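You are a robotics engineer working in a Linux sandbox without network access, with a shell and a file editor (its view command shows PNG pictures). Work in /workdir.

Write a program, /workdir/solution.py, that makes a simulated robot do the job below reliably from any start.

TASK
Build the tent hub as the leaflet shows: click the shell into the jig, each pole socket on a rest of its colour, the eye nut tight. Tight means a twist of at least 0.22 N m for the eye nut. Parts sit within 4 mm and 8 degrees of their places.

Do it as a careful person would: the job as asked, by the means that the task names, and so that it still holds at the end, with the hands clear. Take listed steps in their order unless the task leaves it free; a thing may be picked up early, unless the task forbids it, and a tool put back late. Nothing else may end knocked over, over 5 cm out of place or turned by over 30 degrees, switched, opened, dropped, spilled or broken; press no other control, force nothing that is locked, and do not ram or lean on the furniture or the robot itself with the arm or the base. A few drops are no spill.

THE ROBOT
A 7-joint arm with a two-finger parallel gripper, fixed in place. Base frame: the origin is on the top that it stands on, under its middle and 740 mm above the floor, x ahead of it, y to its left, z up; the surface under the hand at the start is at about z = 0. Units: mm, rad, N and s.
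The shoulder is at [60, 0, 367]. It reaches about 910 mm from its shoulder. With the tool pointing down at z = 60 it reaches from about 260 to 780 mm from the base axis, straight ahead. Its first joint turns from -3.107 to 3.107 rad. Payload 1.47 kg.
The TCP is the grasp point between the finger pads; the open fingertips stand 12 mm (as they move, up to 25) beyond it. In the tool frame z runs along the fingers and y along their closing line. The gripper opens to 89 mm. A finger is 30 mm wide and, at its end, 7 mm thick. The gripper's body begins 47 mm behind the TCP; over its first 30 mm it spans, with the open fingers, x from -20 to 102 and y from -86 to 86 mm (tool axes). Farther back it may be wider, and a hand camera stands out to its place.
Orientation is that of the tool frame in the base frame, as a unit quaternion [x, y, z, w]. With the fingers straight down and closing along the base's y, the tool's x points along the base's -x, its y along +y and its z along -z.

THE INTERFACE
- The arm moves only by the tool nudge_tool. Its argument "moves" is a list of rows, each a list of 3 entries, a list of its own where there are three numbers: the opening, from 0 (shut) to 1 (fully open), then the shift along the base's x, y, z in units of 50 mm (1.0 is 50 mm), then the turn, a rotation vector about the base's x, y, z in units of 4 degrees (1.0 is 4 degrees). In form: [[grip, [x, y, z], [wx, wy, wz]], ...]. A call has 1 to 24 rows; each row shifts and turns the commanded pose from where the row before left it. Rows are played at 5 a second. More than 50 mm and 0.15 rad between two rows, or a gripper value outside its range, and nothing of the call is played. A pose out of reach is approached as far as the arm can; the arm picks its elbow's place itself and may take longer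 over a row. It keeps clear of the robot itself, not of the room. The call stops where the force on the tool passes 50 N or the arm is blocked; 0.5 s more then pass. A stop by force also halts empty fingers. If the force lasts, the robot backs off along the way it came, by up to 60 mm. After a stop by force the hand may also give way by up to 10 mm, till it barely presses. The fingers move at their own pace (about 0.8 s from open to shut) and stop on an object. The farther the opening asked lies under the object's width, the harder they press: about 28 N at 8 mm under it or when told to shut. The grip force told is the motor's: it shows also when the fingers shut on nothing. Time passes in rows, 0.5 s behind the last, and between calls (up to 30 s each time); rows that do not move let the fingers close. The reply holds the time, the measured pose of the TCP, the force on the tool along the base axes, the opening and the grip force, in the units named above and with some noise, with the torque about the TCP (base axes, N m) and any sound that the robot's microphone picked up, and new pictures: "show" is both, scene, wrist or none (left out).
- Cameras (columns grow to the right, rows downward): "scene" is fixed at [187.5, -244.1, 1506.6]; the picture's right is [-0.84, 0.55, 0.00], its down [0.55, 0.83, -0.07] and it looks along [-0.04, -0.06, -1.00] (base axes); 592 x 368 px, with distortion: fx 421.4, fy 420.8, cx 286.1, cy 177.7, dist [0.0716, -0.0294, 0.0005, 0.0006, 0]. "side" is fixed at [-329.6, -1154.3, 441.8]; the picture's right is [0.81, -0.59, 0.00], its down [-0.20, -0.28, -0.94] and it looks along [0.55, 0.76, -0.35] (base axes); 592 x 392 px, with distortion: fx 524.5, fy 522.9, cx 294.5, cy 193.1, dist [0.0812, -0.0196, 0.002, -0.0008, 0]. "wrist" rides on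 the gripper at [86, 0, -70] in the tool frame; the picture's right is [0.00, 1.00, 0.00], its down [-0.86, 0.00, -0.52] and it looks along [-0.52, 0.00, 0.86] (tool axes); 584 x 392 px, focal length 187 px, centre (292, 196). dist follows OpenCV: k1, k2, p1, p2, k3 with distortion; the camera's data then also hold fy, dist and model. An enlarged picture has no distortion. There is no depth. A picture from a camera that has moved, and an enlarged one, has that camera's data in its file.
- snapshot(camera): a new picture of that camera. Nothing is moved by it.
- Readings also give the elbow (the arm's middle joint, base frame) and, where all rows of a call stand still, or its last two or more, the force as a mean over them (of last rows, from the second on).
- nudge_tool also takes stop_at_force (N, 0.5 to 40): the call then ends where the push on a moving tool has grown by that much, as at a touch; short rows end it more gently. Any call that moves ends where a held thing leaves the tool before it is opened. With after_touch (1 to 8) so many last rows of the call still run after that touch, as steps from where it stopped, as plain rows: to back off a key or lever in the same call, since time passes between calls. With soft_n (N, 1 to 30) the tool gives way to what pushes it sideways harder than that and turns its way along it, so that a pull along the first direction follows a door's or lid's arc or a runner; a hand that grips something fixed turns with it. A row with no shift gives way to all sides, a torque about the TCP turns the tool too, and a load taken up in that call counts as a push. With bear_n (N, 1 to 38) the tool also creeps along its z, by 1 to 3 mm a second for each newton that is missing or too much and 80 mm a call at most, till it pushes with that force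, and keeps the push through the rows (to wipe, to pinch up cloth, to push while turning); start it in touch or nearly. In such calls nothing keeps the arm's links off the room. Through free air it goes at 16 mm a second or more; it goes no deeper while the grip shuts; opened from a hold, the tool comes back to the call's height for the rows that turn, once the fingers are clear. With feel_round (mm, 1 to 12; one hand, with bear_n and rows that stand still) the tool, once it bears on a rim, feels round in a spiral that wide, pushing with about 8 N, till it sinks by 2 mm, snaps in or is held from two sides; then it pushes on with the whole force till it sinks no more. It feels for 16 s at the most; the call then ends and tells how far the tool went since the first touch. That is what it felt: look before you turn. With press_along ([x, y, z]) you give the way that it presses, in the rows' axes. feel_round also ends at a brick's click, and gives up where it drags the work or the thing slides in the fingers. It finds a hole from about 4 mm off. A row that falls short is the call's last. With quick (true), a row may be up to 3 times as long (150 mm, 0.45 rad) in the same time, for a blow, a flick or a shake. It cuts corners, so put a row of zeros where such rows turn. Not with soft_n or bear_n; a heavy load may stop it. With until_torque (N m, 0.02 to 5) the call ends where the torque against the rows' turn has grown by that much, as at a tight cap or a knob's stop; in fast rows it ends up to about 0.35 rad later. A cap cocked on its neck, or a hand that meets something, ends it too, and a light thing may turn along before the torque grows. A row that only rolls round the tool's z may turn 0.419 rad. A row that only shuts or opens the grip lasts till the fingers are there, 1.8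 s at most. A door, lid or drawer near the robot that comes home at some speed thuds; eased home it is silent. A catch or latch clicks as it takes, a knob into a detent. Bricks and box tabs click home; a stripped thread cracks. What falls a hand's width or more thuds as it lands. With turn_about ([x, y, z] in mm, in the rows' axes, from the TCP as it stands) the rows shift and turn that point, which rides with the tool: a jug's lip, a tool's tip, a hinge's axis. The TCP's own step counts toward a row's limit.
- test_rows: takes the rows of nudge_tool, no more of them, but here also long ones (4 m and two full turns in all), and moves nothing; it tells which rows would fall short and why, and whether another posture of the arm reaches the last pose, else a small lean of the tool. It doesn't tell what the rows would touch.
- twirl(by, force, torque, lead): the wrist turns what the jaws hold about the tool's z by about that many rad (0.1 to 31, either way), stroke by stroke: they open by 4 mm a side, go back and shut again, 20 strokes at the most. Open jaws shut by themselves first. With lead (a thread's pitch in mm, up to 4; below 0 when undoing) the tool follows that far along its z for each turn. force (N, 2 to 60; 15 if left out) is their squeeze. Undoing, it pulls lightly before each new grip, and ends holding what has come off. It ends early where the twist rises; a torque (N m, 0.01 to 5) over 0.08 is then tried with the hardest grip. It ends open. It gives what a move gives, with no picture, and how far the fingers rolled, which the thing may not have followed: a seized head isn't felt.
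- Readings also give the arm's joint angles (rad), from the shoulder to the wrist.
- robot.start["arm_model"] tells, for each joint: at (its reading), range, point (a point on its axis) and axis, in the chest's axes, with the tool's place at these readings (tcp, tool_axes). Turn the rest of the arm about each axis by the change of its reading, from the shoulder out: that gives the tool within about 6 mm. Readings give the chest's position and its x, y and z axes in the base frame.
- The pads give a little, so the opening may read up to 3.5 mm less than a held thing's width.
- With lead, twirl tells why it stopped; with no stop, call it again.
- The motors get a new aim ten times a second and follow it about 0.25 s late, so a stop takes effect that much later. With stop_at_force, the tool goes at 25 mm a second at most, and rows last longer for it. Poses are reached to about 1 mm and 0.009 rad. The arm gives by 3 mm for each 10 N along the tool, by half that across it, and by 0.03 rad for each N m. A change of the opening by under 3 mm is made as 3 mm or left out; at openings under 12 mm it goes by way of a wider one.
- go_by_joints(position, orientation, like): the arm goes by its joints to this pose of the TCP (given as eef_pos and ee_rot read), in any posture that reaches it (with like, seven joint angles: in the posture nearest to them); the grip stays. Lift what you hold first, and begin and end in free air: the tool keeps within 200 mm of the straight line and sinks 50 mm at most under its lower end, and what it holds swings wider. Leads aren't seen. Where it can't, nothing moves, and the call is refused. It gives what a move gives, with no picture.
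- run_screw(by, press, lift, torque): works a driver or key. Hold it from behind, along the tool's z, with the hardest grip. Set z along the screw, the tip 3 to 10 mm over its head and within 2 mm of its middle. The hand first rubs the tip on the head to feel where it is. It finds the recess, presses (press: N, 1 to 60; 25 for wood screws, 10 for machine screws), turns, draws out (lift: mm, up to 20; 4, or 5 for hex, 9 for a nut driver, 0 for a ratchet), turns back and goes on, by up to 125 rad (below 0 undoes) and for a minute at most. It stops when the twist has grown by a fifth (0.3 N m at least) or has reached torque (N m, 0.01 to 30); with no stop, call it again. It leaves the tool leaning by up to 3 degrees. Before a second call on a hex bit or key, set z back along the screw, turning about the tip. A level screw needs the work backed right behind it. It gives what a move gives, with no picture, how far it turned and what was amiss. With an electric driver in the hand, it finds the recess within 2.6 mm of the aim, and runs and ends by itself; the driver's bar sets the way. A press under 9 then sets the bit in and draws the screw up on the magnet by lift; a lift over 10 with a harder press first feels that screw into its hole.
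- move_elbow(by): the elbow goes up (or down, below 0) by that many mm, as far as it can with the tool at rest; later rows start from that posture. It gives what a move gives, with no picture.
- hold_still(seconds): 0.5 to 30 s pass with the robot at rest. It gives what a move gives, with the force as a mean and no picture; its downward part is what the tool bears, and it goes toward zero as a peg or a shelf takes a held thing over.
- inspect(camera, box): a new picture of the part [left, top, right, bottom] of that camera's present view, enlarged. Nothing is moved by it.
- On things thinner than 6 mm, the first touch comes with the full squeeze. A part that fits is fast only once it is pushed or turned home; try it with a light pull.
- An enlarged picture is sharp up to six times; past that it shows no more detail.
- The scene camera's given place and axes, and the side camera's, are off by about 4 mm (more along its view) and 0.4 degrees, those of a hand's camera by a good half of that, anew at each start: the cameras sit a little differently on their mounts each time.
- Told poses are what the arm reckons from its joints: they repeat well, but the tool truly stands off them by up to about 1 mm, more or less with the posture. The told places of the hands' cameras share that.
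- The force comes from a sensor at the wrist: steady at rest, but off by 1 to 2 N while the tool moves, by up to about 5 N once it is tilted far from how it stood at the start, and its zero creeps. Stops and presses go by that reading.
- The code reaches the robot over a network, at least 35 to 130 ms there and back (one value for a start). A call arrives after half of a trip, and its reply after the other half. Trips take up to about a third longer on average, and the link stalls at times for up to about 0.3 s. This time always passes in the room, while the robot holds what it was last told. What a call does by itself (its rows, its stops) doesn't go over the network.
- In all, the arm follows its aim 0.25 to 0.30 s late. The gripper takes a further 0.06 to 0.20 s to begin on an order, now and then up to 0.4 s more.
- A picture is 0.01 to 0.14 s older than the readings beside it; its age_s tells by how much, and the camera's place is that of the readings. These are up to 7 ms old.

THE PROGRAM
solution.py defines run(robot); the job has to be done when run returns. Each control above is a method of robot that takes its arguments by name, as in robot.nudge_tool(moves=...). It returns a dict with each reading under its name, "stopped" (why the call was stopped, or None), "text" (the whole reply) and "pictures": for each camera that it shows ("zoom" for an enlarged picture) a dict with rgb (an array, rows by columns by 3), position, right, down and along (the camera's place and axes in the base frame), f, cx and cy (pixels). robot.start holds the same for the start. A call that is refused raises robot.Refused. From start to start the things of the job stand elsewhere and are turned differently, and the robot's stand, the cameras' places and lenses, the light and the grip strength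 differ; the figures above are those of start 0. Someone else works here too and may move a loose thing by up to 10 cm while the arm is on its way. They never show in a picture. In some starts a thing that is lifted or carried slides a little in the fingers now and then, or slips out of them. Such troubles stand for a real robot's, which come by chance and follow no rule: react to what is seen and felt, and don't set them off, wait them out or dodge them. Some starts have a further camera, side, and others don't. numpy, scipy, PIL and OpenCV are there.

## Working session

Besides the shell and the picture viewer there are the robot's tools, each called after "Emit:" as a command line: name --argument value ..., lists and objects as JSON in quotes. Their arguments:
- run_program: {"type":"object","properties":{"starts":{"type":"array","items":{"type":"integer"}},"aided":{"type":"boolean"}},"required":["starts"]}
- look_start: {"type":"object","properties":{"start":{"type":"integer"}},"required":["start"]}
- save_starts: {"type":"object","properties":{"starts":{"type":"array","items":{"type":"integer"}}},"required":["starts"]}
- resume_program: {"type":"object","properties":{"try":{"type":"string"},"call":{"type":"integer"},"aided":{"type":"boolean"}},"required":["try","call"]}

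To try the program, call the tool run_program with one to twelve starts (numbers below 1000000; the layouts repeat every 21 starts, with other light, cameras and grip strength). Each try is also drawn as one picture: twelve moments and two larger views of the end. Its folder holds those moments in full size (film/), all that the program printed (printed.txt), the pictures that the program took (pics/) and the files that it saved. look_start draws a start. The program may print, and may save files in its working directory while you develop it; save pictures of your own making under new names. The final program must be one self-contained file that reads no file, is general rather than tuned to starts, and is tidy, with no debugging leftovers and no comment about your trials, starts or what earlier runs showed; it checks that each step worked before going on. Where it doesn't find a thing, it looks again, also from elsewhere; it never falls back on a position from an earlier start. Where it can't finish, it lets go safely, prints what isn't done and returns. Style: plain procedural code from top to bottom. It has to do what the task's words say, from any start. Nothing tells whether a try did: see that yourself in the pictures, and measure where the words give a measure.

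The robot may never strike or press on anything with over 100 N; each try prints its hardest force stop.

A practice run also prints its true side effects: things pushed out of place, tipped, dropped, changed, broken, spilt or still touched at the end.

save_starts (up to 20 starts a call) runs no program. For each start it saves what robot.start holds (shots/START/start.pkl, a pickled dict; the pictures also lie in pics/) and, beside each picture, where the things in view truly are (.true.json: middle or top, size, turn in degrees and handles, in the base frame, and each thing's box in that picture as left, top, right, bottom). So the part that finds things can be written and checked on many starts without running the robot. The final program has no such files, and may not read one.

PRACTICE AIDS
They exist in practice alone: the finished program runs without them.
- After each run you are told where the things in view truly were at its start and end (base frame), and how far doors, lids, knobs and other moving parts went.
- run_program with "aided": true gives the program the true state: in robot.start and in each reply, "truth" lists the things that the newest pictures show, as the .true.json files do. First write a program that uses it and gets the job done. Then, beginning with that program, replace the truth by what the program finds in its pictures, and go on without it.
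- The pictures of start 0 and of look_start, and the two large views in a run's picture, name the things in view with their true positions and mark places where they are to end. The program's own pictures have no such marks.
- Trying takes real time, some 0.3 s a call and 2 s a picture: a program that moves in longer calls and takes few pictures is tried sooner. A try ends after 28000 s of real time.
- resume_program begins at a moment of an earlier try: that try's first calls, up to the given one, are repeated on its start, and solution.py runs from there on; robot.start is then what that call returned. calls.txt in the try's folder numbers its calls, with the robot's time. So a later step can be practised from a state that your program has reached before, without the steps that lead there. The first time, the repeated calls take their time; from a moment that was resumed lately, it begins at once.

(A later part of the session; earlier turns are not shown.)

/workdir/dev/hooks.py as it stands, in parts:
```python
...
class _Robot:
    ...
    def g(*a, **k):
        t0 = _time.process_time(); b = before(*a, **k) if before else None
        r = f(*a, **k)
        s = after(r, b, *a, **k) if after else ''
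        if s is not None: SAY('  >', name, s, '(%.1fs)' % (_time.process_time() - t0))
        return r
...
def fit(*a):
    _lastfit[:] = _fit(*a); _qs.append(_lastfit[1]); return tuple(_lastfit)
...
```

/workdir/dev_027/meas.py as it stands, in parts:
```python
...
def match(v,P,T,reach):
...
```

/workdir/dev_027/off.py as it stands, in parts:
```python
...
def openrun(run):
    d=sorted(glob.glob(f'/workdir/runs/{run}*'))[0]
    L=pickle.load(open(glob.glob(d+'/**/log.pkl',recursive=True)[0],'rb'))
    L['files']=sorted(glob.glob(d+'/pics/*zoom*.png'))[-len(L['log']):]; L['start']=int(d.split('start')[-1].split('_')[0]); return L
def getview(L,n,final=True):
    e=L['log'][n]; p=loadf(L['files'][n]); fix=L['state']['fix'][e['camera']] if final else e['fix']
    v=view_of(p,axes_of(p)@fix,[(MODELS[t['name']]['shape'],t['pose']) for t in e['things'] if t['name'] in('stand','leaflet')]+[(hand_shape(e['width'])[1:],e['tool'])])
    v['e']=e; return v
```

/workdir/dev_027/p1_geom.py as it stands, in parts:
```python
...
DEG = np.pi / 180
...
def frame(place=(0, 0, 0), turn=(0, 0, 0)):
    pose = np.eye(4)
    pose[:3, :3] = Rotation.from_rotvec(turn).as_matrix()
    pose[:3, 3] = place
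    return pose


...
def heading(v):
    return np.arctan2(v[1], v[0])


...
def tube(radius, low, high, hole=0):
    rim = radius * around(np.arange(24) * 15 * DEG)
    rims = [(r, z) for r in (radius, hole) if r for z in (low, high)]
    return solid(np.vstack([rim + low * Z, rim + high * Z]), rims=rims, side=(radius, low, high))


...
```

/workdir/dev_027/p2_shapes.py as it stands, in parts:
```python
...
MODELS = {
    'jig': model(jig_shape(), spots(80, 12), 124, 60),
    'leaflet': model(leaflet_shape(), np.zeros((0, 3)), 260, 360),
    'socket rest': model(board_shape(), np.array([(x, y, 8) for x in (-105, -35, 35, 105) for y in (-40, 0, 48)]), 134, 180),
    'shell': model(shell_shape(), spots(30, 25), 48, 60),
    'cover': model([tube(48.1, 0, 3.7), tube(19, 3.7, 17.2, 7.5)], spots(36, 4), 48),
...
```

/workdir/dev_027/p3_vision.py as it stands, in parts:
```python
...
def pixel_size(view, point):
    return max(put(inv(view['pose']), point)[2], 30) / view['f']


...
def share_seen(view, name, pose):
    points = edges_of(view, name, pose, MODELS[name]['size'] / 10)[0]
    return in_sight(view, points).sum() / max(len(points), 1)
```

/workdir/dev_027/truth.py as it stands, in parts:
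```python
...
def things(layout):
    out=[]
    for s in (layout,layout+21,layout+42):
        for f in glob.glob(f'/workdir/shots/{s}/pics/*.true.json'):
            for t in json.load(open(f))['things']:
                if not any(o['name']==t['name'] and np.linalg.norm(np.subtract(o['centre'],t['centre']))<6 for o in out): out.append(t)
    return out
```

View /workdir/pics/a.png

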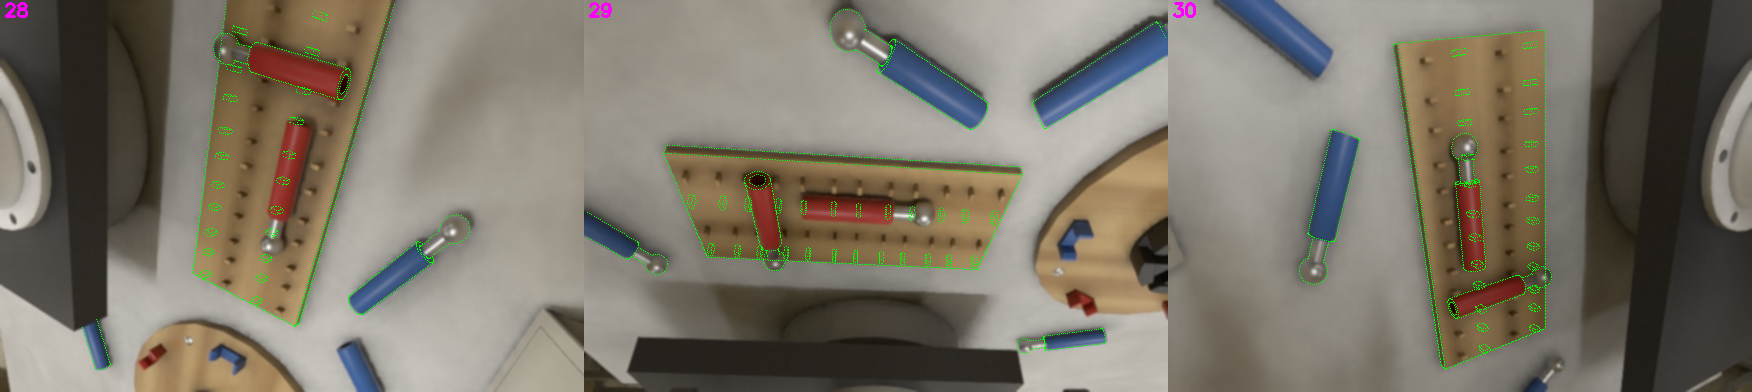

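```bash
cd /workdir; cat dev/sum.sh dev/tr.sh dev/views.py dev/sub.py /tmp/tp.sh dev/t_plan.py dev/off.py; ls runs | tail -12
```

```text
#!/bin/bash
# sum.sh RUNPREFIX : only the unusual lines of each trace
for d in /workdir/runs/$1*; do echo "== $(basename $d) pictures $(grep -c ' picture ' $d/trace.txt)"
grep -E 'missing|locate|pick .* False|route NONE|REFUSED|left the|pop|crack|thud|plan_push|in_place .* False|examine_held .* False|pick .* shift|feel_round|blocked|short' $d/trace.txt | sed -E "s/\{'bear_n.*\)\}/FEEL/; s/the held thing left the tool.*/DROP/; s/ \([0-9]\.[0-9]s\)//" | uniq | cut -c1-${W:-150} | head -${N:-25}; done
#!/bin/bash
# tr.sh RUN [from-pattern] : short trace (no plain moves)
f=$(ls -d /workdir/runs/$1*/trace.txt | head -1)
awk -v p="$2" 'p=="" || $0 ~ p {on=1} on' $f | grep -E '^  >|^CHECK|picture|stopped|heard|REFUSED|left the|^[A-Z]' | sed -E 's/ stopped in row ([0-9]+): the force on the tool changed by as much a/ TOUCH/; s/ \([0-9]\.[0-9]s\)//' | awk '/picture/ {printf "[p%s] ", $3; next} {print}' | cut -c1-${W:-200}
import sys; sys.path.insert(0,'/workdir/dev')
from off import *
# views.py RUN cols scale n n n ... : pictures with the state known at the NEXT picture drawn in
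L=openrun(sys.argv[1]); ims=[]; ns=[]
for a in sys.argv[4:]:
    ns+=list(range(int(a.split('-')[0]),int(a.split('-')[-1])+1))
for n in ns:
    v=getview(L,n); e=v['e']; nx=e.get('after',e)
    items=[(t['name'],t['pose']) for t in nx['things'] if t['name'] not in('stand','leaflet','jig') and not t.get('held')]
    if e['held']: items.append((e['held'],e['tool']@inv(nx['grip'])))
    items=[(a,b) for a,b in items if in_sight(v,b[None,:3,3]+3*Z).any() or np.linalg.norm((b-e['tool'])[:3,3])<120]
    im=draw(v,items) if not __import__('os').environ.get('RAW') else draw(v,[])
    im=cv2.resize(im,None,fx=float(sys.argv[3]),fy=float(sys.argv[3]),interpolation=cv2.INTER_AREA); cv2.putText(im,str(n),(4,16),0,0.6,(255,0,255),2); ims.append(im)
save(ims,int(sys.argv[2]))
def sub(p,a,b):
    p='/workdir/dev/'+p; s=open(p).read(); assert s.count(a)==1,(p,s.count(a),a); open(p,'w').write(s.replace(a,b))
cd /workdir; export OMP_NUM_THREADS=1 OPENBLAS_NUM_THREADS=1
(python3 dev/t_plan.py 0 1 2 3 4 5 6 7 8 9 > /tmp/a.txt 2>&1 &  python3 dev/t_plan.py 10 11 12 13 14 15 16 17 18 19 > /tmp/b.txt 2>&1; wait); cat /tmp/a.txt /tmp/b.txt | awk '/LAYOUT|NONE|ROUTE|route|shift|stand|push|rror|File/ || ($0 ~ /op .. tilt (3[0-9]|[4-9][0-9])/)' | cut -c1-150
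import sys,time,pickle; sys.path.insert(0,'/workdir/dev')
from truth import *
for f in ('p1_geom','p2_shapes','p3_vision','p4_plan'): exec(compile(open(f'/workdir/dev/{f}.py').read(),f,'exec'))
exec(open('/workdir/dev/tr.py').read())
def setup(L):
    s=pickle.load(open(f'/workdir/shots/{L}/start.pkl','rb'))
    state.update(arm=s['arm_model'],chest=frame(s['chest position']),refused=[],held=None,width=60)
    state['things']=[dict(name='jig',pose=frame([*JIG[L][:2],0],JIG[L][2]*DEG*Z))]+[from_truth(t) for t in things(L)]+[dict(name='stand',pose=np.eye(4))]
    lf=things_named('leaflet')[0]['pose']; jig=state['things'][0]['pose']
    d=[(jig[:3,:3]@around(a))@lf[:3,1] for a in SIXTHS]; o=np.argsort(d)
    state['rests']=['red socket' if i in o[:2] else 'blue socket' for i in range(6)]
    state['table']=[t['pose'][:3,3] for t in state['things'] if t['name'] in GRIPS]
def desc(p,j): return 'tilt %2.0f roll %3.0f j %s'%(np.degrees(np.arccos(-p[2,2])),np.degrees(np.arcsin(p[2,1])),np.array2string(j,precision=2,suppress_small=True))
_n=[0]
def go(goal,j,load):
    r=route(goal,j,load)
    if r is None:
        print('      NO ROUTE'); _n[0]+=1; pickle.dump((state,goal,j,load),open('/tmp/nr/%s_%d.pkl'%(L,_n[0]),'wb'))
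    else:
        if len(r[1])>2 or r[0][-1][2,3]>200: print('      route legs %d h %.0f'%(len(r[1]),r[0][-1][2,3]),'held' if state['held'] else '')
    state.update(tool=goal,joints=j)
if __name__=='__main__':
  for L in map(int,sys.argv[1:]):
    setup(L); print('LAYOUT',L)
    p=state['things'][0]['pose'][:3,3]; a=heading(p-SHOULDER); state['tool']=frame(p+200*Z,a*Z)@frame(turn=np.pi*X); state['joints']=postures(state['tool'][None])[0][0]
    for name in ['shell','buffer ring','red socket','blue socket','cover','washer','eye nut']:
        for attempt in range(12):
            left=[t for t in things_named(name) if not t.get('seated')]
            if not left: break
            t0=time.time()
            for errand in ('stand' if name=='eye nut' else 'seat','shift'):
                plan,t=min(((plan_pick(t,errand),t) for t in left),key=lambda x:x[0][0])
                if plan[0]<(14 if errand!='shift' and not t.get('shifted') else 1e9): break
            cost,pose,j,op=plan
            if pose is None:
                p=plan_push(t)
                if p is None: print('  ',name,'NONE',t['pose'][:3,3].round()); break
                d=(p[2]-p[0])[:3,3]; print('  %-11s push'%name,t['pose'][:3,3].round(),unit(d).round(2),'z %.0f'%p[0][2,3],desc(p[0],p[1])); t['pose']=moved(t['pose'],50*unit(d)); continue
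            grip=inv(t['pose'])@pose; ch=set_down_choices(GRIPS[kind_of(t)][0],grip,targets_for(t,errand))[0]
            print('  %-11s %s r=%3.0f c %4.1f op %2.0f'%(name,errand,radius(pose[:3,3]),cost,op-GRIPS[name][0]),desc(pose,j),'| tilt %.0f cost %.1f  %.1fs'%(np.degrees(np.arccos(-(ch[1]@grip)[2,2])),ch[0],time.time()-t0))
            state['held']=None; state['width']=op; go(moved(pose,55*Z),j,np.zeros((1,3))); state['held']=t; state['tool']=moved(pose,35*Z); state['width']=GRIPS[name][0]
            go(moved(ch[1]@grip,50*Z),ch[2],put(inv(grip),corners_of(name)))
            t['pose']=ch[1].copy(); state['held']=None
            if name=='buffer ring' and errand=='seat': t['pose'][2,3]=16
            if errand!='shift': t['seated']=True
            else: t['shifted']=True
import sys,time,pickle,json,glob; sys.path.insert(0,'/workdir/dev')
from util import load,loadf,save
from truth import things as true_things, JIG
for f in ('p1_geom','p2_shapes','p3_vision','p4_plan','p5_move','p6_find','tr'): exec(compile(open(f'/workdir/dev/{f}.py').read(),f,'exec'))
np.set_printoptions(precision=2, suppress=True, linewidth=200)
def draw(v,items,gamma=0.8,im=None):
    im=(255*(v['rgb']/255.)**gamma).astype(np.uint8) if im is None else im
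    for name,pose in items:
        P,uv,_=edges_of(v,name,pose,2*pixel_size(v,middle_of(name,pose))); uv=uv[in_sight(v,P)].round().astype(int)
        im[uv[:,1],uv[:,0]]=(0,255,0)
    return im
def openrun(run):
    d=sorted(glob.glob(f'/workdir/runs/{run}*'))[0]
    L=pickle.load(open(glob.glob(d+'/**/log.pkl',recursive=True)[0],'rb'))
    L['files']=sorted(glob.glob(d+'/pics/*zoom*.png'))[-len(L['log']):]; L['start']=int(d.split('start')[-1].split('_')[0]); return L
def getview(L,n,final=True):
    e=L['log'][n]; p=loadf(L['files'][n]); fix=L['state']['fix'][e['camera']] if final else e['fix']
    v=view_of(p,axes_of(p)@fix,[(MODELS[t['name']]['shape'],t['pose']) for t in e['things'] if t['name'] in('stand','leaflet')]+[(hand_shape(e['width'])[1:],e['tool'])])
    v['e']=e; return v
027_start5
027_start6
028_start6
029_start6
030_start0
030_start5
031_start23
031_start25
031_start28
031_start30
031_start34
031_start35
```

```bash
cd /workdir; grep -n -E 'socket rest|CHECKPOINT' runs/031_start28/trace.txt | cut -c1-170 | head -40; grep -c . runs/031_start28/trace.txt; for r in runs/03*/ runs/027*/; do echo $r; grep -E 'refit socket rest' $r/trace.txt | cut -c1-130 | head -4; done
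```

```text
43:CHECKPOINT handle shell call 29
80:CHECKPOINT handle buffer ring call 58
105:CHECKPOINT handle buffer ring call 76
135:CHECKPOINT handle red socket call 96
141:  > refit socket rest q 0.34 [235.3  34.5  -0. ] tilt 0.0 yaw -90.2 moved [ 0.4  0.3 -0. ] (0.4s)
165:CHECKPOINT handle red socket call 115
171:  > refit socket rest q 0.35 [235.2  34.3  -0. ] tilt 0.0 yaw -89.9 moved [ 0.3  0.1 -0. ] (0.5s)
183:CHECKPOINT handle red socket call 124
189:  > refit socket rest q 0.34 [234.9  34.   -0. ] tilt 0.0 yaw -90.0 moved [ 0.1 -0.2 -0. ] (0.4s)
201:CHECKPOINT handle red socket call 133
207:  > refit socket rest q 0.35 [235.2  34.6  -0. ] tilt 0.0 yaw -89.9 moved [ 0.3  0.4 -0. ] (0.4s)
220:CHECKPOINT handle red socket call 143
226:  > refit socket rest q 0.34 [235.3  34.6  -0. ] tilt 0.0 yaw -89.9 moved [ 0.4  0.5 -0. ] (0.4s)
248:CHECKPOINT handle red socket call 161
254:  > refit socket rest q 0.34 [235.   34.5  -0. ] tilt 0.0 yaw -89.9 moved [ 0.1  0.3 -0. ] (0.4s)
267:CHECKPOINT handle red socket call 171
273:  > refit socket rest q 0.33 [235.3  34.5  -0. ] tilt 0.0 yaw -89.9 moved [ 0.5  0.3 -0. ] (0.4s)
287:CHECKPOINT handle red socket call 181
293:  > refit socket rest q 0.34 [235.1  34.6  -0. ] tilt 0.0 yaw -90.0 moved [ 0.2  0.4 -0. ] (0.4s)
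307:CHECKPOINT handle red socket call 191
313:  > refit socket rest q 0.34 [235.1  34.6  -0. ] tilt 0.0 yaw -90.0 moved [ 0.3  0.4 -0. ] (0.4s)
336:CHECKPOINT handle red socket call 209
342:  > refit socket rest q 0.34 [235.2  34.2  -0. ] tilt 0.0 yaw -89.9 moved [ 0.3 -0.  -0. ] (0.4s)
388:CHECKPOINT handle red socket call 244
396:  > refit socket rest q 0.43 [235.2  -8.3  -0. ] tilt 0.0 yaw -89.8 moved [  0.4 -42.5  -0. ] (0.5s)
420:CHECKPOINT handle red socket call 264
433:CHECKPOINT handle red socket call 273
463:CHECKPOINT handle blue socket call 291
491:CHECKPOINT handle blue socket call 307
518:CHECKPOINT handle blue socket call 325
545:CHECKPOINT handle blue socket call 342
574:CHECKPOINT handle blue socket call 362
615:CHECKPOINT handle cover call 388
647:CHECKPOINT handle washer call 411
674:CHECKPOINT handle eye nut call 429
702:CHECKPOINT handle eye nut call 449
833
runs/030_start0/
  > refit socket rest q 0.43 [235.  -24.3  -0. ] tilt 0.1 yaw -90.0 moved [-0.2 41.2 -0. ] (0.4s)
  > refit socket rest q 0.42 [235.3 -65.4  -0.1] tilt 0.1 yaw -90.2 moved [  0.3 -41.1  -0. ] (0.4s)
  > refit socket rest q 0.45 [236.  -64.   -0.1] tilt 0.1 yaw -90.1 moved [ 0.7  1.4 -0. ] (0.4s)
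runs/030_start5/
  > refit socket rest q 0.31 [373.2 118.4  -0. ] tilt 0.0 yaw 56.5 moved [-1.6  0.6 -0. ] (0.4s)
runs/031_start23/
runs/031_start25/
runs/031_start28/
  > refit socket rest q 0.34 [235.3  34.5  -0. ] tilt 0.0 yaw -90.2 moved [ 0.4  0.3 -0. ] (0.4s)
  > refit socket rest q 0.35 [235.2  34.3  -0. ] tilt 0.0 yaw -89.9 moved [ 0.3  0.1 -0. ] (0.5s)
  > refit socket rest q 0.34 [234.9  34.   -0. ] tilt 0.0 yaw -90.0 moved [ 0.1 -0.2 -0. ] (0.4s)
  > refit socket rest q 0.35 [235.2  34.6  -0. ] tilt 0.0 yaw -89.9 moved [ 0.3  0.4 -0. ] (0.4s)
runs/031_start30/
  > refit socket rest q 0.42 [316.2  86.7  -0. ] tilt 0.0 yaw -44.9 moved [-1.4  0.6 -0. ] (0.4s)
  > refit socket rest q 0.46 [317.3  85.6  -0. ] tilt 0.0 yaw -45.0 moved [ 1.1 -1.1 -0. ] (0.5s)
runs/031_start34/
  > refit socket rest q 0.45 [171.2 295.7  -0. ] tilt 0.0 yaw -4.8 moved [-0.4  0.7 -0. ] (0.4s)
  > refit socket rest q 0.43 [171.6 295.5  -0. ] tilt 0.1 yaw -4.5 moved [ 0.4 -0.1 -0. ] (0.4s)
  > refit socket rest q 0.40 [171.7 294.7  -0. ] tilt 0.1 yaw -4.6 moved [ 0.1 -0.9 -0. ] (0.4s)
runs/031_start35/
  > refit socket rest q 0.39 [177.3 120.8  -0. ] tilt 0.0 yaw -50.5 moved [ 0.4 -0.1 -0. ] (0.5s)
runs/027_start0/
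  > refit socket rest q 0.40 [233.6 -64.9  -0. ] tilt 0.0 yaw -89.7 moved [-1.   0.3 -0. ] (0.5s)
  > refit socket rest q 0.41 [233.6 -65.   -0. ] tilt 0.0 yaw -89.7 moved [-0.  -0.1  0. ] (0.5s)
  > refit socket rest q 0.41 [233.6 -65.   -0. ] tilt 0.0 yaw -89.7 moved [-0.  0.  0.] (0.5s)
  > refit socket rest q 0.42 [233.7 -65.1  -0. ] tilt 0.0 yaw -89.7 moved [ 0.1 -0.1  0. ] (0.5s)
runs/027_start12/
  > refit socket rest q 0.37 [224.   77.2  -0. ] tilt 0.1 yaw -53.1 moved [ 0.6 -1.2 -0. ] (0.5s)
runs/027_start5/
  > refit socket rest q 0.41 [374.8 118.1  -0. ] tilt 0.0 yaw -124.0 moved [-0.1 -0.1  0. ] (0.5s)
runs/027_start6/
  > refit socket rest q 0.41 [282.1  49.5   0. ] tilt 0.0 yaw -44.8 moved [-0.9  0.5 -0. ] (0.6s)
  > refit socket rest q 0.43 [283.3  49.    0. ] tilt 0.1 yaw -44.8 moved [ 1.2 -0.4 -0. ] (0.6s)
  > refit socket rest q 0.44 [283.5  48.3   0. ] tilt 0.1 yaw -44.6 moved [ 0.3 -0.7 -0. ] (0.5s)
  > refit socket rest q 0.51 [280.6  50.    0. ] tilt 0.1 yaw -45.4 moved [-2.9  1.7 -0. ] (0.3s)
```

```bash
cd /workdir; cat dev/tr.py dev/truth.py; python3 - <<'E'
import sys; sys.path.insert(0,'/workdir/dev')
from truth import *
for L in range(20):
    for t in things(L):
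        if 'rest' in t['name']: print(L,{k:v for k,v in t.items() if k not in('box',)})
E
```

```text
TRUE_NAMES={'hub shell':'shell','hub cover':'cover','thick washer':'washer','red pole socket':'red socket','blue pole socket':'blue socket'}
def from_truth(t):
    n=TRUE_NAMES.get(t['name'],t['name']); c=np.array(t['centre'],float); yaw=t['yaw']*DEG; foot=t['foot_top_z'][0]
    if 'pole' in t['name']: pose=frame(c,yaw*Z)@frame(turn=90*DEG*Y)
    elif n=='leaflet': pose=frame(c*[1,1,0],yaw*Z)@frame([0,-96,0])
    elif n=='eye nut':
        pose=frame(c,yaw*Z)@frame(turn=t['tilt']*DEG*X)@frame(-26.5*Z)
    else: pose=frame([c[0],c[1],foot],yaw*Z)
    return dict(name=n,pose=pose)
import json,glob,numpy as np
JIG={0:(239.3,-350.7,30.15),1:(488,-80,15),2:(453,-41,15),3:(416,-5,15),4:(469,-241,15),5:(239,-170,45),6:(488,-148,15),7:(239,-249,30),8:(523,-112,15),9:(523,-112,15),10:(523,-112,15),16:(523,-112,15),17:(523,-112,15),11:(452,-43,15),14:(452,-43,15),12:(451,-111,15),13:(451,288,0),15:(286,-251,30),18:(300,290,0),19:(384,-41,15)}
def things(layout):
    out=[]
    for s in (layout,layout+21,layout+42):
        for f in glob.glob(f'/workdir/shots/{s}/pics/*.true.json'):
            for t in json.load(open(f))['things']:
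                if not any(o['name']==t['name'] and np.linalg.norm(np.subtract(o['centre'],t['centre']))<6 for o in out): out.append(t)
    return out
0 {'name': 'socket rest', 'centre': [235.0, -65.0, 9.0], 'size': [244.0, 112.0, 17.0], 'yaw': -90.0, 'tilt': 0, 'foot_top_z': [0.0, 17.0]}
1 {'name': 'socket rest', 'centre': [283.0, 120.0, 9.0], 'size': [244.0, 112.0, 17.0], 'yaw': -45.0, 'tilt': 0, 'foot_top_z': [0.0, 17.0]}
2 {'name': 'socket rest', 'centre': [247.0, 156.0, 9.0], 'size': [244.0, 112.0, 17.0], 'yaw': -45.0, 'tilt': 0, 'foot_top_z': [0.0, 17.0]}
3 {'name': 'socket rest', 'centre': [212.0, 191.0, 9.0], 'size': [244.0, 112.0, 17.0], 'yaw': -45.0, 'tilt': 0, 'foot_top_z': [0.0, 17.0]}
5 {'name': 'socket rest', 'centre': [375.0, 118.0, 9.0], 'size': [244.0, 112.0, 17.0], 'yaw': -124.0, 'tilt': 0, 'foot_top_z': [0.0, 17.0]}
6 {'name': 'socket rest', 'centre': [283.0, 50.0, 9.0], 'size': [244.0, 112.0, 17.0], 'yaw': -45.0, 'tilt': 0, 'foot_top_z': [0.0, 17.0]}
8 {'name': 'socket rest', 'centre': [318.0, 85.0, 9.0], 'size': [244.0, 112.0, 17.0], 'yaw': -45.0, 'tilt': 0, 'foot_top_z': [0.0, 17.0]}
9 {'name': 'socket rest', 'centre': [318.0, 85.0, 9.0], 'size': [244.0, 112.0, 17.0], 'yaw': -45.0, 'tilt': 0, 'foot_top_z': [0.0, 17.0]}
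10 {'name': 'socket rest', 'centre': [254.0, 67.0, 9.0], 'size': [244.0, 112.0, 17.0], 'yaw': -30.0, 'tilt': 0, 'foot_top_z': [0.0, 17.0]}
11 {'name': 'socket rest', 'centre': [247.0, 156.0, 9.0], 'size': [244.0, 112.0, 17.0], 'yaw': -45.0, 'tilt': 0, 'foot_top_z': [0.0, 17.0]}
12 {'name': 'socket rest', 'centre': [225.0, 79.0, 9.0], 'size': [244.0, 112.0, 17.0], 'yaw': -53.0, 'tilt': 0, 'foot_top_z': [0.0, 17.0]}
13 {'name': 'socket rest', 'centre': [172.0, 294.0, 9.0], 'size': [244.0, 112.0, 17.0], 'yaw': -4.0, 'tilt': 0, 'foot_top_z': [0.0, 17.0]}
14 {'name': 'socket rest', 'centre': [178.0, 121.0, 9.0], 'size': [244.0, 112.0, 17.0], 'yaw': -50.0, 'tilt': 0, 'foot_top_z': [0.0, 17.0]}
16 {'name': 'socket rest', 'centre': [318.0, 85.0, 9.0], 'size': [244.0, 112.0, 17.0], 'yaw': -45.0, 'tilt': 0, 'foot_top_z': [0.0, 17.0]}
17 {'name': 'socket rest', 'centre': [292.0, 64.0, 9.0], 'size': [244.0, 112.0, 17.0], 'yaw': -26.0, 'tilt': 0, 'foot_top_z': [0.0, 17.0]}
18 {'name': 'socket rest', 'centre': [14.0, 281.0, 9.0], 'size': [244.0, 112.0, 17.0], 'yaw': -2.0, 'tilt': 0, 'foot_top_z': [0.0, 17.0]}
19 {'name': 'socket rest', 'centre': [177.0, 156.0, 9.0], 'size': [244.0, 112.0, 17.0], 'yaw': -45.0, 'tilt': 0, 'foot_top_z': [0.0, 17.0]}
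```

```bash
cd /workdir; ls runs/031_start28 | grep -v '^cp' ; grep -n -E 'picture' runs/031_start28/trace.txt | sed -n 15,32p | cut -c1-80; cat > dev/t_board.py <<'E'
import sys; sys.path.insert(0,'/workdir/dev')
from off import *
L=openrun(sys.argv[1])
for n in map(int,sys.argv[2:]):
    v=getview(L,n); b=[t for t in v['e']['things'] if t['name']=='socket rest'][0]['pose']
    out=[]
    for x in (0,-41,41):
        for turn in (0,np.pi):
            p,q=fit([v],'socket rest',b@frame(x*X,turn*Z),[5, 5, 0.05, 0.002, 0.002, 0.3], (5, 3, 2, 1.2, 0.8)); out.append(round(q,2))
    print(n,b[:3,3].round(1),round(heading(b[:3,0])/DEG),'share %.2f'%share_seen(v,'socket rest',b),'px %.2f'%pixel_size(v,b[:3,3]),out)
E
python3 dev/t_board.py 031_start28 18 19 20 21 22 23 24 25 26 27 28 29 30 31 32 33
```

```text
calls.txt
cameras.pkl
film
film.png
log.pkl
pics
printed.txt
solution.py
trace.txt
31:25 picture 14 wrist zoom 2.4
34:27 picture 15 wrist zoom 3.0
36:28 picture 16 wrist zoom 2.8
38:29 picture 17 wrist zoom 2.3
47:32 picture 18 wrist zoom 2.2
57:39 picture 19 wrist zoom 2.6
84:61 picture 20 wrist zoom 3.1
96:70 picture 21 wrist zoom 2.1
99:73 picture 22 wrist zoom 2.1
102:76 picture 23 wrist zoom 2.1
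109:79 picture 24 wrist zoom 3.1
119:86 picture 25 wrist zoom 4.6
131:96 picture 26 wrist zoom 4.8
139:99 picture 27 wrist zoom 2.0
155:109 picture 28 wrist zoom 2.2
158:112 picture 29 wrist zoom 2.3
161:115 picture 30 wrist zoom 2.3
169:118 picture 31 wrist zoom 2.0
18 [234.8  34.2  -0. ] 90 share 0.00 px 0.99 [0, 0, 0, 0, 0, 0]
19 [234.8  34.2  -0. ] 90 share 0.07 px 0.74 [np.float64(0.3), np.float64(0.3), np.float64(0.28), np.float64(0.27), np.float64(0.07), np.float64(0.07)]
20 [234.8  34.2  -0. ] 90 share 0.00 px 0.74 [0, 0, 0, 0, 0, 0]
21 [234.8  34.2  -0. ] 90 share 0.00 px 0.41 [0, 0, 0, 0, 0, 0]
22 [234.8  34.2  -0. ] 90 share 0.00 px 1.44 [0, 0, 0, 0, 0, 0]
23 [234.8  34.2  -0. ] 90 share 0.00 px 0.88 [0, 0, 0, 0, 0, 0]
24 [234.8  34.2  -0. ] 90 share 0.00 px 0.82 [0, 0, 0, 0, 0, 0]
25 [234.8  34.2  -0. ] 90 share 0.10 px 0.42 [np.float64(0.78), np.float64(0.78), np.float64(0.15), np.float64(0.18), 0, 0]
26 [234.8  34.2  -0. ] 90 share 0.00 px 0.39 [0, 0, 0, 0, 0, 0]
27 [234.8  34.2  -0. ] 90 share 0.54 px 0.53 [np.float64(0.25), np.float64(0.34), np.float64(0.24), np.float64(0.32), np.float64(0.19), np.float64(0.28)]
28 [234.8  34.2  -0. ] 90 share 0.81 px 0.75 [np.float64(0.37), np.float64(0.46), np.float64(0.27), np.float64(0.35), np.float64(0.31), np.float64(0.39)]
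29 [234.8  34.2  -0. ] 90 share 1.00 px 0.80 [np.float64(0.34), np.float64(0.42), np.float64(0.26), np.float64(0.31), np.float64(0.24), np.float64(0.31)]
30 [234.8  34.2  -0. ] 90 share 1.00 px 0.81 [np.float64(0.36), np.float64(0.44), np.float64(0.28), np.float64(0.35), np.float64(0.25), np.float64(0.33)]
31 [234.8  34.2  -0. ] 90 share 0.52 px 0.53 [np.float64(0.25), np.float64(0.35), np.float64(0.22), np.float64(0.32), np.float64(0.19), np.float64(0.27)]
32 [234.8  34.2  -0. ] 90 share 0.54 px 0.53 [np.float64(0.25), np.float64(0.34), np.float64(0.23), np.float64(0.32), np.float64(0.19), np.float64(0.28)]
33 [234.8  34.2  -0. ] 90 share 0.54 px 0.53 [np.float64(0.25), np.float64(0.35), np.float64(0.24), np.float64(0.33), np.float64(0.2), np.float64(0.28)]
```

```bash
cd /workdir; grep -h -E '> refit (red|blue)' runs/03*/trace.txt runs/027*/trace.txt | awk '{print $3,$6,$0}' | sed -E 's/.*q ([0-9.]+) \[ *([-0-9.]+) +([-0-9.]+) +([-0-9.]+) *\] tilt ([0-9.]+).*/\1 z \4 tilt \5/' | awk '($3>9.3||$3<8.7)&&($3<16.7||$3>17.3)' | sort | uniq -c | head -40; echo; for r in runs/031* runs/030*; do grep -E -B3 '> pick .* True' $r/trace.txt | grep -E ' w |pick' | awk '/> pick/ {print $3,$4,w; next} {for(i=1;i<=NF;i++) if($i=="w") w=$(i+1)}'; done | sort | uniq -c | awk '{printf "%s %s %s %s; ",$1,$2,$3,$4}'
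```

```text
      1 0.29 z 20.2 tilt 89.1
      1 0.48 z 20.5 tilt 89.9
      1 0.48 z 9.7 tilt 89.9
      2 0.49 z 20.2 tilt 89.0
      1 0.49 z 20.5 tilt 89.9
      1 0.49 z 9.7 tilt 90.0
      1 0.49 z 9.8 tilt 89.8
      1 0.49 z 9.8 tilt 89.9
      1 0.50 z 20.5 tilt 89.9
      1 0.50 z 20.8 tilt 89.8
      1 0.50 z 20.9 tilt 89.6
      1 0.50 z 9.7 tilt 89.9
      1 0.50 z 9.8 tilt 89.9
      1 0.50 z 9.9 tilt 89.8
      1 0.51 z 20.5 tilt 89.9
      1 0.51 z 20.8 tilt 89.8
      1 0.51 z 20.9 tilt 89.6
      1 0.51 z 9.4 tilt 90.0
      2 0.51 z 9.7 tilt 89.9
      1 0.51 z 9.9 tilt 89.7
      1 0.52 z 12.8 tilt 90.0
      2 0.52 z 19.9 tilt 88.4
      1 0.52 z 9.5 tilt 89.9
      3 0.53 z 19.9 tilt 88.4
      1 0.53 z 9.7 tilt 89.8
      2 0.54 z 19.9 tilt 88.4
      2 0.55 z 19.9 tilt 88.4
      1 0.55 z 9.4 tilt 89.0
      1 0.56 z 20.8 tilt 89.0
      1 0.57 z 20.2 tilt 89.1
      1 0.59 z 9.4 tilt 89.0
      1 0.60 z 19.3 tilt 88.0
      1 0.61 z 14.2 tilt 85.1
      1 0.61 z 9.4 tilt 89.0

1 blue socket 17.5; 1 blue socket 17.6; 2 blue socket 17.7; 10 blue socket 17.9; 5 blue socket 18.0; 3 blue socket 18.1; 1 blue socket 18.3; 1 blue socket 18.5; 1 buffer ring 31.5; 2 buffer ring 34.3; 2 buffer ring 34.4; 1 buffer ring 34.5; 2 buffer ring 34.6; 2 buffer ring 34.8; 1 cover seat 37.2; 1 cover seat 37.6; 1 cover seat 37.7; 2 cover seat 38.0; 1 eye nut 38.7; 2 eye nut 38.8; 4 eye nut 38.9; 2 eye nut 8.0; 2 eye nut 8.1; 4 red socket 0.0; 1 red socket 13.5; 1 red socket 13.7; 1 red socket 15.6; 1 red socket 17.5; 20 red socket 17.9; 5 red socket 18.0; 2 red socket 18.1; 1 red socket 18.5; 1 shell seat 13.6; 1 shell seat 13.7; 1 shell seat 13.9; 2 shell seat 14.0; 3 shell seat 14.1; 3 washer seat 29.6; 1 washer seat 29.9; 1 washer seat 30.0; 
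```

```bash
cd /workdir; python3 - <<'E'
import sys; sys.path.insert(0,'/workdir/dev')
from truth import *
for L in range(20):
    print(L,[(t['name'][0],*map(int,t['centre']),int(t['yaw']),t['tilt']) for t in things(L) if 'pole' in t['name']])
E
grep -n -E '> refit (red|blue)' runs/03*/trace.txt runs/027*/trace.txt | grep -E ' (19|20)\.[0-9] *\]' | cut -c1-150 | awk -F: '{print $1}' | uniq -c; sed -n 135,165p runs/031_start28/trace.txt | cut -c1-190
```

```text
0 [('b', 350, -100, 9, -135, 0), ('b', 231, -165, 17, 0, 0), ('b', 386, 33, 9, -139, 0), ('b', 259, 32, 17, 87, 0), ('r', 28, -227, 9, -94, 0), ('r', 221, -213, 9, -176, 0)]
1 [('b', 130, 288, 9, 5, 0), ('b', 316, -130, 9, 90, 0), ('b', 288, 154, 17, -135, 0), ('b', 267, -65, 9, 170, 45), ('r', 238, 160, 17, 45, 0), ('r', 468, 85, 9, 23, 0)]
2 [('b', 302, 289, 9, -5, 0), ('b', 410, 120, 9, -23, 0), ('b', 198, -21, 9, -20, 0), ('b', 363, 212, 9, -109, 0), ('r', 294, -196, 9, -57, 0), ('r', 64, 253, 9, -108, 0)]
3 [('b', 74, 308, 9, -132, 0), ('b', 248, 159, 17, -35, 0), ('b', 276, 274, 9, 149, 0), ('b', 412, 200, 9, -98, 0), ('r', 385, 341, 9, -112, 0), ('r', 242, -132, 9, 97, 0)]
4 [('b', 572, -583, 9, 152, 0), ('b', 484, -422, 9, -111, 0), ('b', 666, -199, 9, 70, 0), ('b', 733, -250, 9, -130, 0), ('r', 580, -491, 9, -23, 0), ('r', 571, -327, 9, -117, 158)]
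5 [('b', 395, 121, 17, -128, 0), ('b', 644, 53, 9, -23, 0), ('b', 417, -162, 9, 81, 0), ('b', 532, 73, 9, -126, 0), ('r', 173, -4, 9, 21, 0), ('r', 338, 71, 17, -34, 0)]
6 [('b', 167, 258, 9, 18, 0), ('b', 246, -198, 9, -160, 0), ('b', 482, 48, 9, -46, 0), ('b', 359, 173, 9, 145, 0), ('r', 238, 89, 17, 45, 0), ('r', 322, 4, 17, 45, 0)]
7 [('b', 199, 229, 9, 37, 0), ('b', 357, 1, 9, -118, 0), ('b', 373, -113, 9, 136, 0), ('b', 45, -228, 9, -68, 0), ('r', 231, 95, 17, 0, 0), ('r', 256, 17, 17, 86, 0)]
8 [('b', 418, 137, 9, -90, 0), ('b', 346, -169, 9, 160, 0), ('b', 301, 96, 17, 45, 0), ('b', 525, 71, 9, -22, 0), ('r', 273, 125, 17, 45, 0), ('r', 360, 236, 9, -3, 0)]
9 [('b', 314, -102, 9, 178, 0), ('b', 423, -23, 9, -123, 158), ('b', 301, 96, 17, 45, 0), ('b', 502, 105, 9, 38, 0), ('r', 403, 272, 9, -134, 0), ('r', 402, 140, 9, -15, 0)]
10 [('b', 166, 114, 17, 60, 0), ('b', 484, 82, 9, -102, 0), ('b', 235, 73, 17, 60, 0), ('b', 395, 170, 9, 121, 0), ('r', 200, 94, 17, 60, 0), ('r', 348, -228, 9, 27, 0)]
11 [('b', 314, 301, 9, -60, 0), ('b', 279, -161, 9, -127, 0), ('b', 283, -18, 9, -111, 0), ('b', 259, 139, 17, 45, 0), ('r', 108, 318, 9, -159, 0), ('r', 524, 131, 9, -22, 0)]
12 [('b', 209, 321, 9, -127, 0), ('b', 289, -258, 9, -5, 0), ('b', 237, -15, 17, -81, 0), ('b', 303, -110, 9, 92, 0), ('r', 413, 122, 9, 150, 0), ('r', 301, 224, 9, 152, 0)]
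13 [('b', -21, 344, 9, 34, 0), ('b', 108, 421, 9, -10, 0), ('b', 403, 92, 9, 139, 0), ('b', 220, 250, 17, -174, 0), ('r', 258, 305, 17, 7, 0), ('r', 429, 127, 9, -3, 158)]
14 [('b', 103, 261, 13, -56, 6), ('b', 367, 130, 9, 60, 0), ('b', 325, 231, 9, 106, 0), ('b', 289, 357, 9, 118, 0), ('r', 246, -51, 9, 55, 0), ('r', 213, 72, 17, 40, 0)]
15 [('b', 440, -47, 9, 59, 0), ('b', 385, -143, 9, -25, 0), ('b', 467, 93, 9, 102, 0), ('b', 252, 25, 17, 26, 0), ('r', 422, 233, 9, 12, 0), ('r', 81, -222, 9, -78, 0)]
16 [('b', 261, -71, 9, 115, 0), ('b', 386, 11, 17, 45, 0), ('b', 482, 90, 9, -117, 0), ('b', 330, 68, 17, 45, 0), ('r', 336, -226, 9, -107, 0), ('r', 409, 170, 9, -127, 0)]
17 [('b', 185, 254, 9, 75, 0), ('b', 380, 17, 17, 64, 0), ('b', 482, 95, 9, 10, 0), ('b', 379, -89, 9, 59, 0), ('r', 236, 87, 17, 64, 0), ('r', 303, 17, 17, -89, 0)]
18 [('b', 167, 244, 9, -74, 90), ('b', 207, 56, 9, -25, 0), ('b', 160, 402, 9, -127, 0), ('b', 41, 427, 9, 143, 0), ('r', -46, 278, 17, 88, 0), ('r', 74, 275, 17, 88, 0)]
19 [('b', 181, -7, 9, 132, 31), ('b', 373, 137, 9, -37, 0), ('b', 302, 318, 9, -3, 0), ('b', 261, 235, 9, 114, 0), ('r', 186, -71, 9, -80, 0), ('r', 524, 20, 9, 100, 0)]
      4 runs/030_start0/trace.txt
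      8 runs/031_start28/trace.txt
     11 runs/027_start0/trace.txt
CHECKPOINT handle red socket call 96
  > plan_pick red socket seat cost 6.0 [259.4  20.6  38.7] tilt 10.0 yaw -93.9 op 29.8 (0.8s)
97 go_by   t174 [259.   21.3  97.2] F [0.4, -0.3, 0.0] T -0.01 w 43.9 0.0 [-0.09 -0.16  0.22  3.04  0.15  0.43  1.62]  
98 nudge 1  t176 [259.2  21.2  97.2] F [0.4, -0.5, -0.1] T -0.02 w 29.9 0.1   mean force: [0.32, -0.53, -0.1]
99 picture 27 wrist zoom 2.0
  > refit red socket q 0.51 [255.9  13.2  20.9] tilt 89.6 yaw 86.3 moved [ 0.7 -2.6  3.9] (0.3s)
  > refit socket rest q 0.34 [235.3  34.5  -0. ] tilt 0.0 yaw -90.2 moved [ 0.4  0.3 -0. ] (0.4s)
  > refit blue socket q 0.58 [357.    0.5   9. ] tilt 89.9 yaw -117.7 moved [-0.2 -0.7  0. ] (0.0s)
  > refit red socket q 0.53 [231.   94.7  16.9] tilt 89.9 yaw 0.4 moved [ 0.2  1.2 -0. ] (0.0s)
  > plan_pick red socket seat cost 4.3 [260.1  18.   42.6] tilt 10.0 yaw -93.8 op 29.8 (0.6s)
100 nudge 1  t178 [260.   18.7 100.6] F [0.3, -0.2, -0.1] T -0.01 w 29.9 0.1   
101 nudge 4 {'stop_at_force': 6} t180 [260.   18.7  63. ] F [0.5, 0.0, -0.6] T 0.01 w 29.9 0.0   
102 nudge 7 {'stop_at_force': 5} t182 [260.2  18.5  45. ] F [-0.3, -0.3, 1.6] T -0.02 w 29.9 0.0  stopped in row 7: the force on the tool changed by as much a 
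103 nudge 1  t183 [260.2  18.3  45.8] F [0.2, -0.3, 0.1] T -0.01 w 29.9 0.0   
104 nudge 1  t184 [260.1  18.3  45.7] F [0.6, -0.1, -0.2] T 0.0 w 13.5 28.2   mean force: [0.44, -0.25, -0.04]
105 nudge 4  t186 [260.1  18.6  80.7] F [0.4, 0.3, -1.1] T 0.01 w 13.5 27.7   
  > pick red socket seat True (2.4s)
106 nudge 2  t188 [259.2  18.3 124.3] F [0.3, -0.4, -0.6] T 0.0 w 0.0 22.3  stopped in row 2: the held thing left the tool; the commande 
107 go_by   t192 [379.1  22.2 220.2] F [-0.1, 0.1, -0.9] T 0.01 w 0.0 21.6 [ 0.06  0.06  0.01  2.28  0.    1.3  -1.74]  
108 nudge 1  t194 [379.   22.2 220. ] F [-0.1, 0.1, -0.7] T 0.01 w 88.9 0.0   mean force: [-0.08, 0.11, -0.72]
109 picture 28 wrist zoom 2.2
110 go_by   t198 [379.3  22.4 219.8] F [0.2, -0.1, -0.2] T -0.01 w 88.9 0.1 [ 0.1   0.06 -0.03  2.28  0.    1.29  0.  ]  
111 nudge 1  t198 [379.3  22.3 219.8] F [0.3, -0.1, -0.3] T 0.0 w 88.9 0.1   mean force: [0.31, -0.14, -0.37]
112 picture 29 wrist zoom 2.3
113 go_by   t202 [379.1  21.7 220. ] F [0.2, 0.1, -0.5] T 0.01 w 88.9 0.0 [ 0.14  0.06 -0.07  2.28  0.    1.29  1.75]  
114 nudge 1  t202 [379.1  21.9 220. ] F [0.0, 0.2, -0.3] T 0.02 w 88.9 0.0   mean force: [0.1, 0.1, -0.44]
115 picture 30 wrist zoom 2.3
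  > locate red socket mark 0.04 [256.5  16.7  16.8] tilt 89.7 yaw 89.6 (3.8s)
  > plan_pick red socket seat cost 6.3 [238.3  94.8  39.1] tilt 21.0 yaw 0.4 op 29.8 (0.5s)
  > plan_pick red socket seat cost 6.1 [260.3  21.7  38.5] tilt 10.0 yaw -90.4 op 29.8 (0.8s)
CHECKPOINT handle red socket call 115
```

```bash
cd /workdir; cat > dev/t_rad.py <<'E'
import sys,re; sys.path.insert(0,'/workdir/dev')
from off import *
for run in sys.argv[1:]:
    L=openrun(run); d=sorted(glob.glob(f'/workdir/runs/{run}*'))[0]
    lines=open(d+'/trace.txt').read().split('\n'); cnt=0
    for i,l in enumerate(lines):
        m=re.match(r'\d+ picture (\d+)',l)
        if m and re.match(r'  > refit (red|blue)',lines[i+1]):
            n=int(m.group(1)); name=lines[i+1].split()[2]+' socket'; v=getview(L,n); e=v['e']
            t=min((t for t in e['after']['things'] if t['name']==name),key=lambda t:np.linalg.norm((t['pose']-e['tool'])[:2,3]))
            p=t['pose'].copy(); z=17 if p[2,3]>14 else 9
            p=frame([*p[:2,3],z],heading(p[:3,2])*Z)@frame(turn=90*DEG*Y); out=''
            for r in (8.7,9.0):
                MODELS[name]['shape'][0]=tube(r,-16.7,49,5.5)
                f,q=fit([v],name,p,[5, 5, 0.05, 0.002, 0.002, 0.3], (5, 3, 2, 1.2, 0.8)); g,b=fit([v],name,f,[5, 5, 5, 0.2, 0.2, 0.2], (5, 4, 3, 2, 1.5, 1, 0.8))
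                out+=' | r%.1f flat %.2f loose %.2f dz %.1f tilt %.1f'%(r,q,b,g[2,3]-z,np.arcsin(g[2,2])/DEG)
            print(run,n,name[0],z,out); cnt+=1
            if cnt>7: break
E
python3 dev/t_rad.py 031_start28 030_start0 031_start34 031_start23
```

```text
031_start28 27 r 17  | r8.7 flat 0.45 loose 0.51 dz 3.9 tilt -0.4 | r9.0 flat 0.53 loose 0.53 dz -0.4 tilt 1.5
031_start28 31 r 17  | r8.7 flat 0.43 loose 0.49 dz 3.7 tilt -0.2 | r9.0 flat 0.51 loose 0.51 dz -0.8 tilt 1.8
031_start28 32 r 17  | r8.7 flat 0.43 loose 0.50 dz 3.7 tilt -0.3 | r9.0 flat 0.51 loose 0.52 dz 0.1 tilt 1.2
031_start28 33 r 17  | r8.7 flat 0.43 loose 0.51 dz 3.8 tilt -0.2 | r9.0 flat 0.52 loose 0.53 dz 0.9 tilt 1.0
031_start28 34 r 17  | r8.7 flat 0.45 loose 0.50 dz 2.9 tilt 0.1 | r9.0 flat 0.52 loose 0.53 dz -0.1 tilt 1.3
031_start28 38 r 17  | r8.7 flat 0.45 loose 0.52 dz 3.6 tilt -0.1 | r9.0 flat 0.52 loose 0.54 dz -0.3 tilt 1.5
031_start28 39 r 17  | r8.7 flat 0.44 loose 0.49 dz 3.2 tilt -0.1 | r9.0 flat 0.50 loose 0.51 dz -0.4 tilt 1.4
031_start28 40 r 17  | r8.7 flat 0.43 loose 0.49 dz 3.6 tilt -0.3 | r9.0 flat 0.51 loose 0.52 dz 0.1 tilt 1.3
030_start0 24 r 9  | r8.7 flat 0.58 loose 0.62 dz -2.9 tilt -1.6 | r9.0 flat 0.50 loose 0.59 dz -3.9 tilt -2.4
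030_start0 27 r 9  | r8.7 flat 0.59 loose 0.59 dz 0.1 tilt -0.1 | r9.0 flat 0.52 loose 0.57 dz -2.7 tilt 1.0
030_start0 29 r 9  | r8.7 flat 0.53 loose 0.55 dz -2.0 tilt 1.6 | r9.0 flat 0.46 loose 0.53 dz -4.1 tilt 2.5
030_start0 32 b 9  | r8.7 flat 0.59 loose 0.60 dz 0.7 tilt 0.2 | r9.0 flat 0.57 loose 0.62 dz -3.1 tilt 1.7
030_start0 35 b 9  | r8.7 flat 0.60 loose 0.60 dz -0.5 tilt 0.9 | r9.0 flat 0.57 loose 0.63 dz -3.5 tilt 2.1
030_start0 36 b 17  | r8.7 flat 0.34 loose 0.53 dz 3.5 tilt -2.2 | r9.0 flat 0.34 loose 0.55 dz 2.5 tilt -2.7
030_start0 40 b 9  | r8.7 flat 0.56 loose 0.56 dz 0.4 tilt 0.5 | r9.0 flat 0.54 loose 0.58 dz -3.2 tilt 1.9
030_start0 43 b 17  | r8.7 flat 0.51 loose 0.54 dz 4.5 tilt 2.7 | r9.0 flat 0.57 loose 0.57 dz 0.8 tilt 0.6
031_start34 21 r 9  | r8.7 flat 0.62 loose 0.66 dz -2.3 tilt -1.4 | r9.0 flat 0.55 loose 0.61 dz -3.7 tilt -2.3
031_start34 24 r 17  | r8.7 flat 0.55 loose 0.59 dz -2.7 tilt -1.6 | r9.0 flat 0.51 loose 0.57 dz -3.9 tilt -2.5
031_start34 25 r 17  | r8.7 flat 0.63 loose 0.64 dz -0.0 tilt 0.2 | r9.0 flat 0.61 loose 0.64 dz -1.7 tilt -0.8
031_start34 28 b 9  | r8.7 flat 0.59 loose 0.60 dz -1.4 tilt -0.8 | r9.0 flat 0.50 loose 0.56 dz -3.1 tilt -2.0
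031_start34 31 b 9  | r8.7 flat 0.57 loose 0.58 dz 0.5 tilt 0.5 | r9.0 flat 0.55 loose 0.60 dz -3.5 tilt 2.2
031_start34 34 b 9  | r8.7 flat 0.64 loose 0.62 dz 0.1 tilt 0.8 | r9.0 flat 0.60 loose 0.65 dz -3.1 tilt 2.3
031_start34 37 b 17  | r8.7 flat 0.48 loose 0.51 dz 2.5 tilt -0.3 | r9.0 flat 0.51 loose 0.52 dz -1.0 tilt 1.1
031_start23 28 r 9  | r8.7 flat 0.54 loose 0.61 dz -3.3 tilt -2.4 | r9.0 flat 0.43 loose 0.56 dz -5.3 tilt -4.1
031_start23 31 r 9  | r8.7 flat 0.47 loose 0.47 dz -1.2 tilt 0.7 | r9.0 flat 0.44 loose 0.46 dz -2.8 tilt 1.3
031_start23 34 b 9  | r8.7 flat 0.51 loose 0.51 dz -0.8 tilt 0.7 | r9.0 flat 0.48 loose 0.50 dz -2.8 tilt -0.9
031_start23 37 b 9  | r8.7 flat 0.59 loose 0.59 dz -1.3 tilt 1.4 | r9.0 flat 0.55 loose 0.59 dz -3.1 tilt 2.1
031_start23 40 b 9  | r8.7 flat 0.53 loose 0.54 dz -1.3 tilt -1.2 | r9.0 flat 0.48 loose 0.53 dz -2.9 tilt -2.7
031_start23 43 b 9  | r8.7 flat 0.51 loose 0.52 dz -1.2 tilt -0.5 | r9.0 flat 0.50 loose 0.50 dz -2.8 tilt -1.6
```

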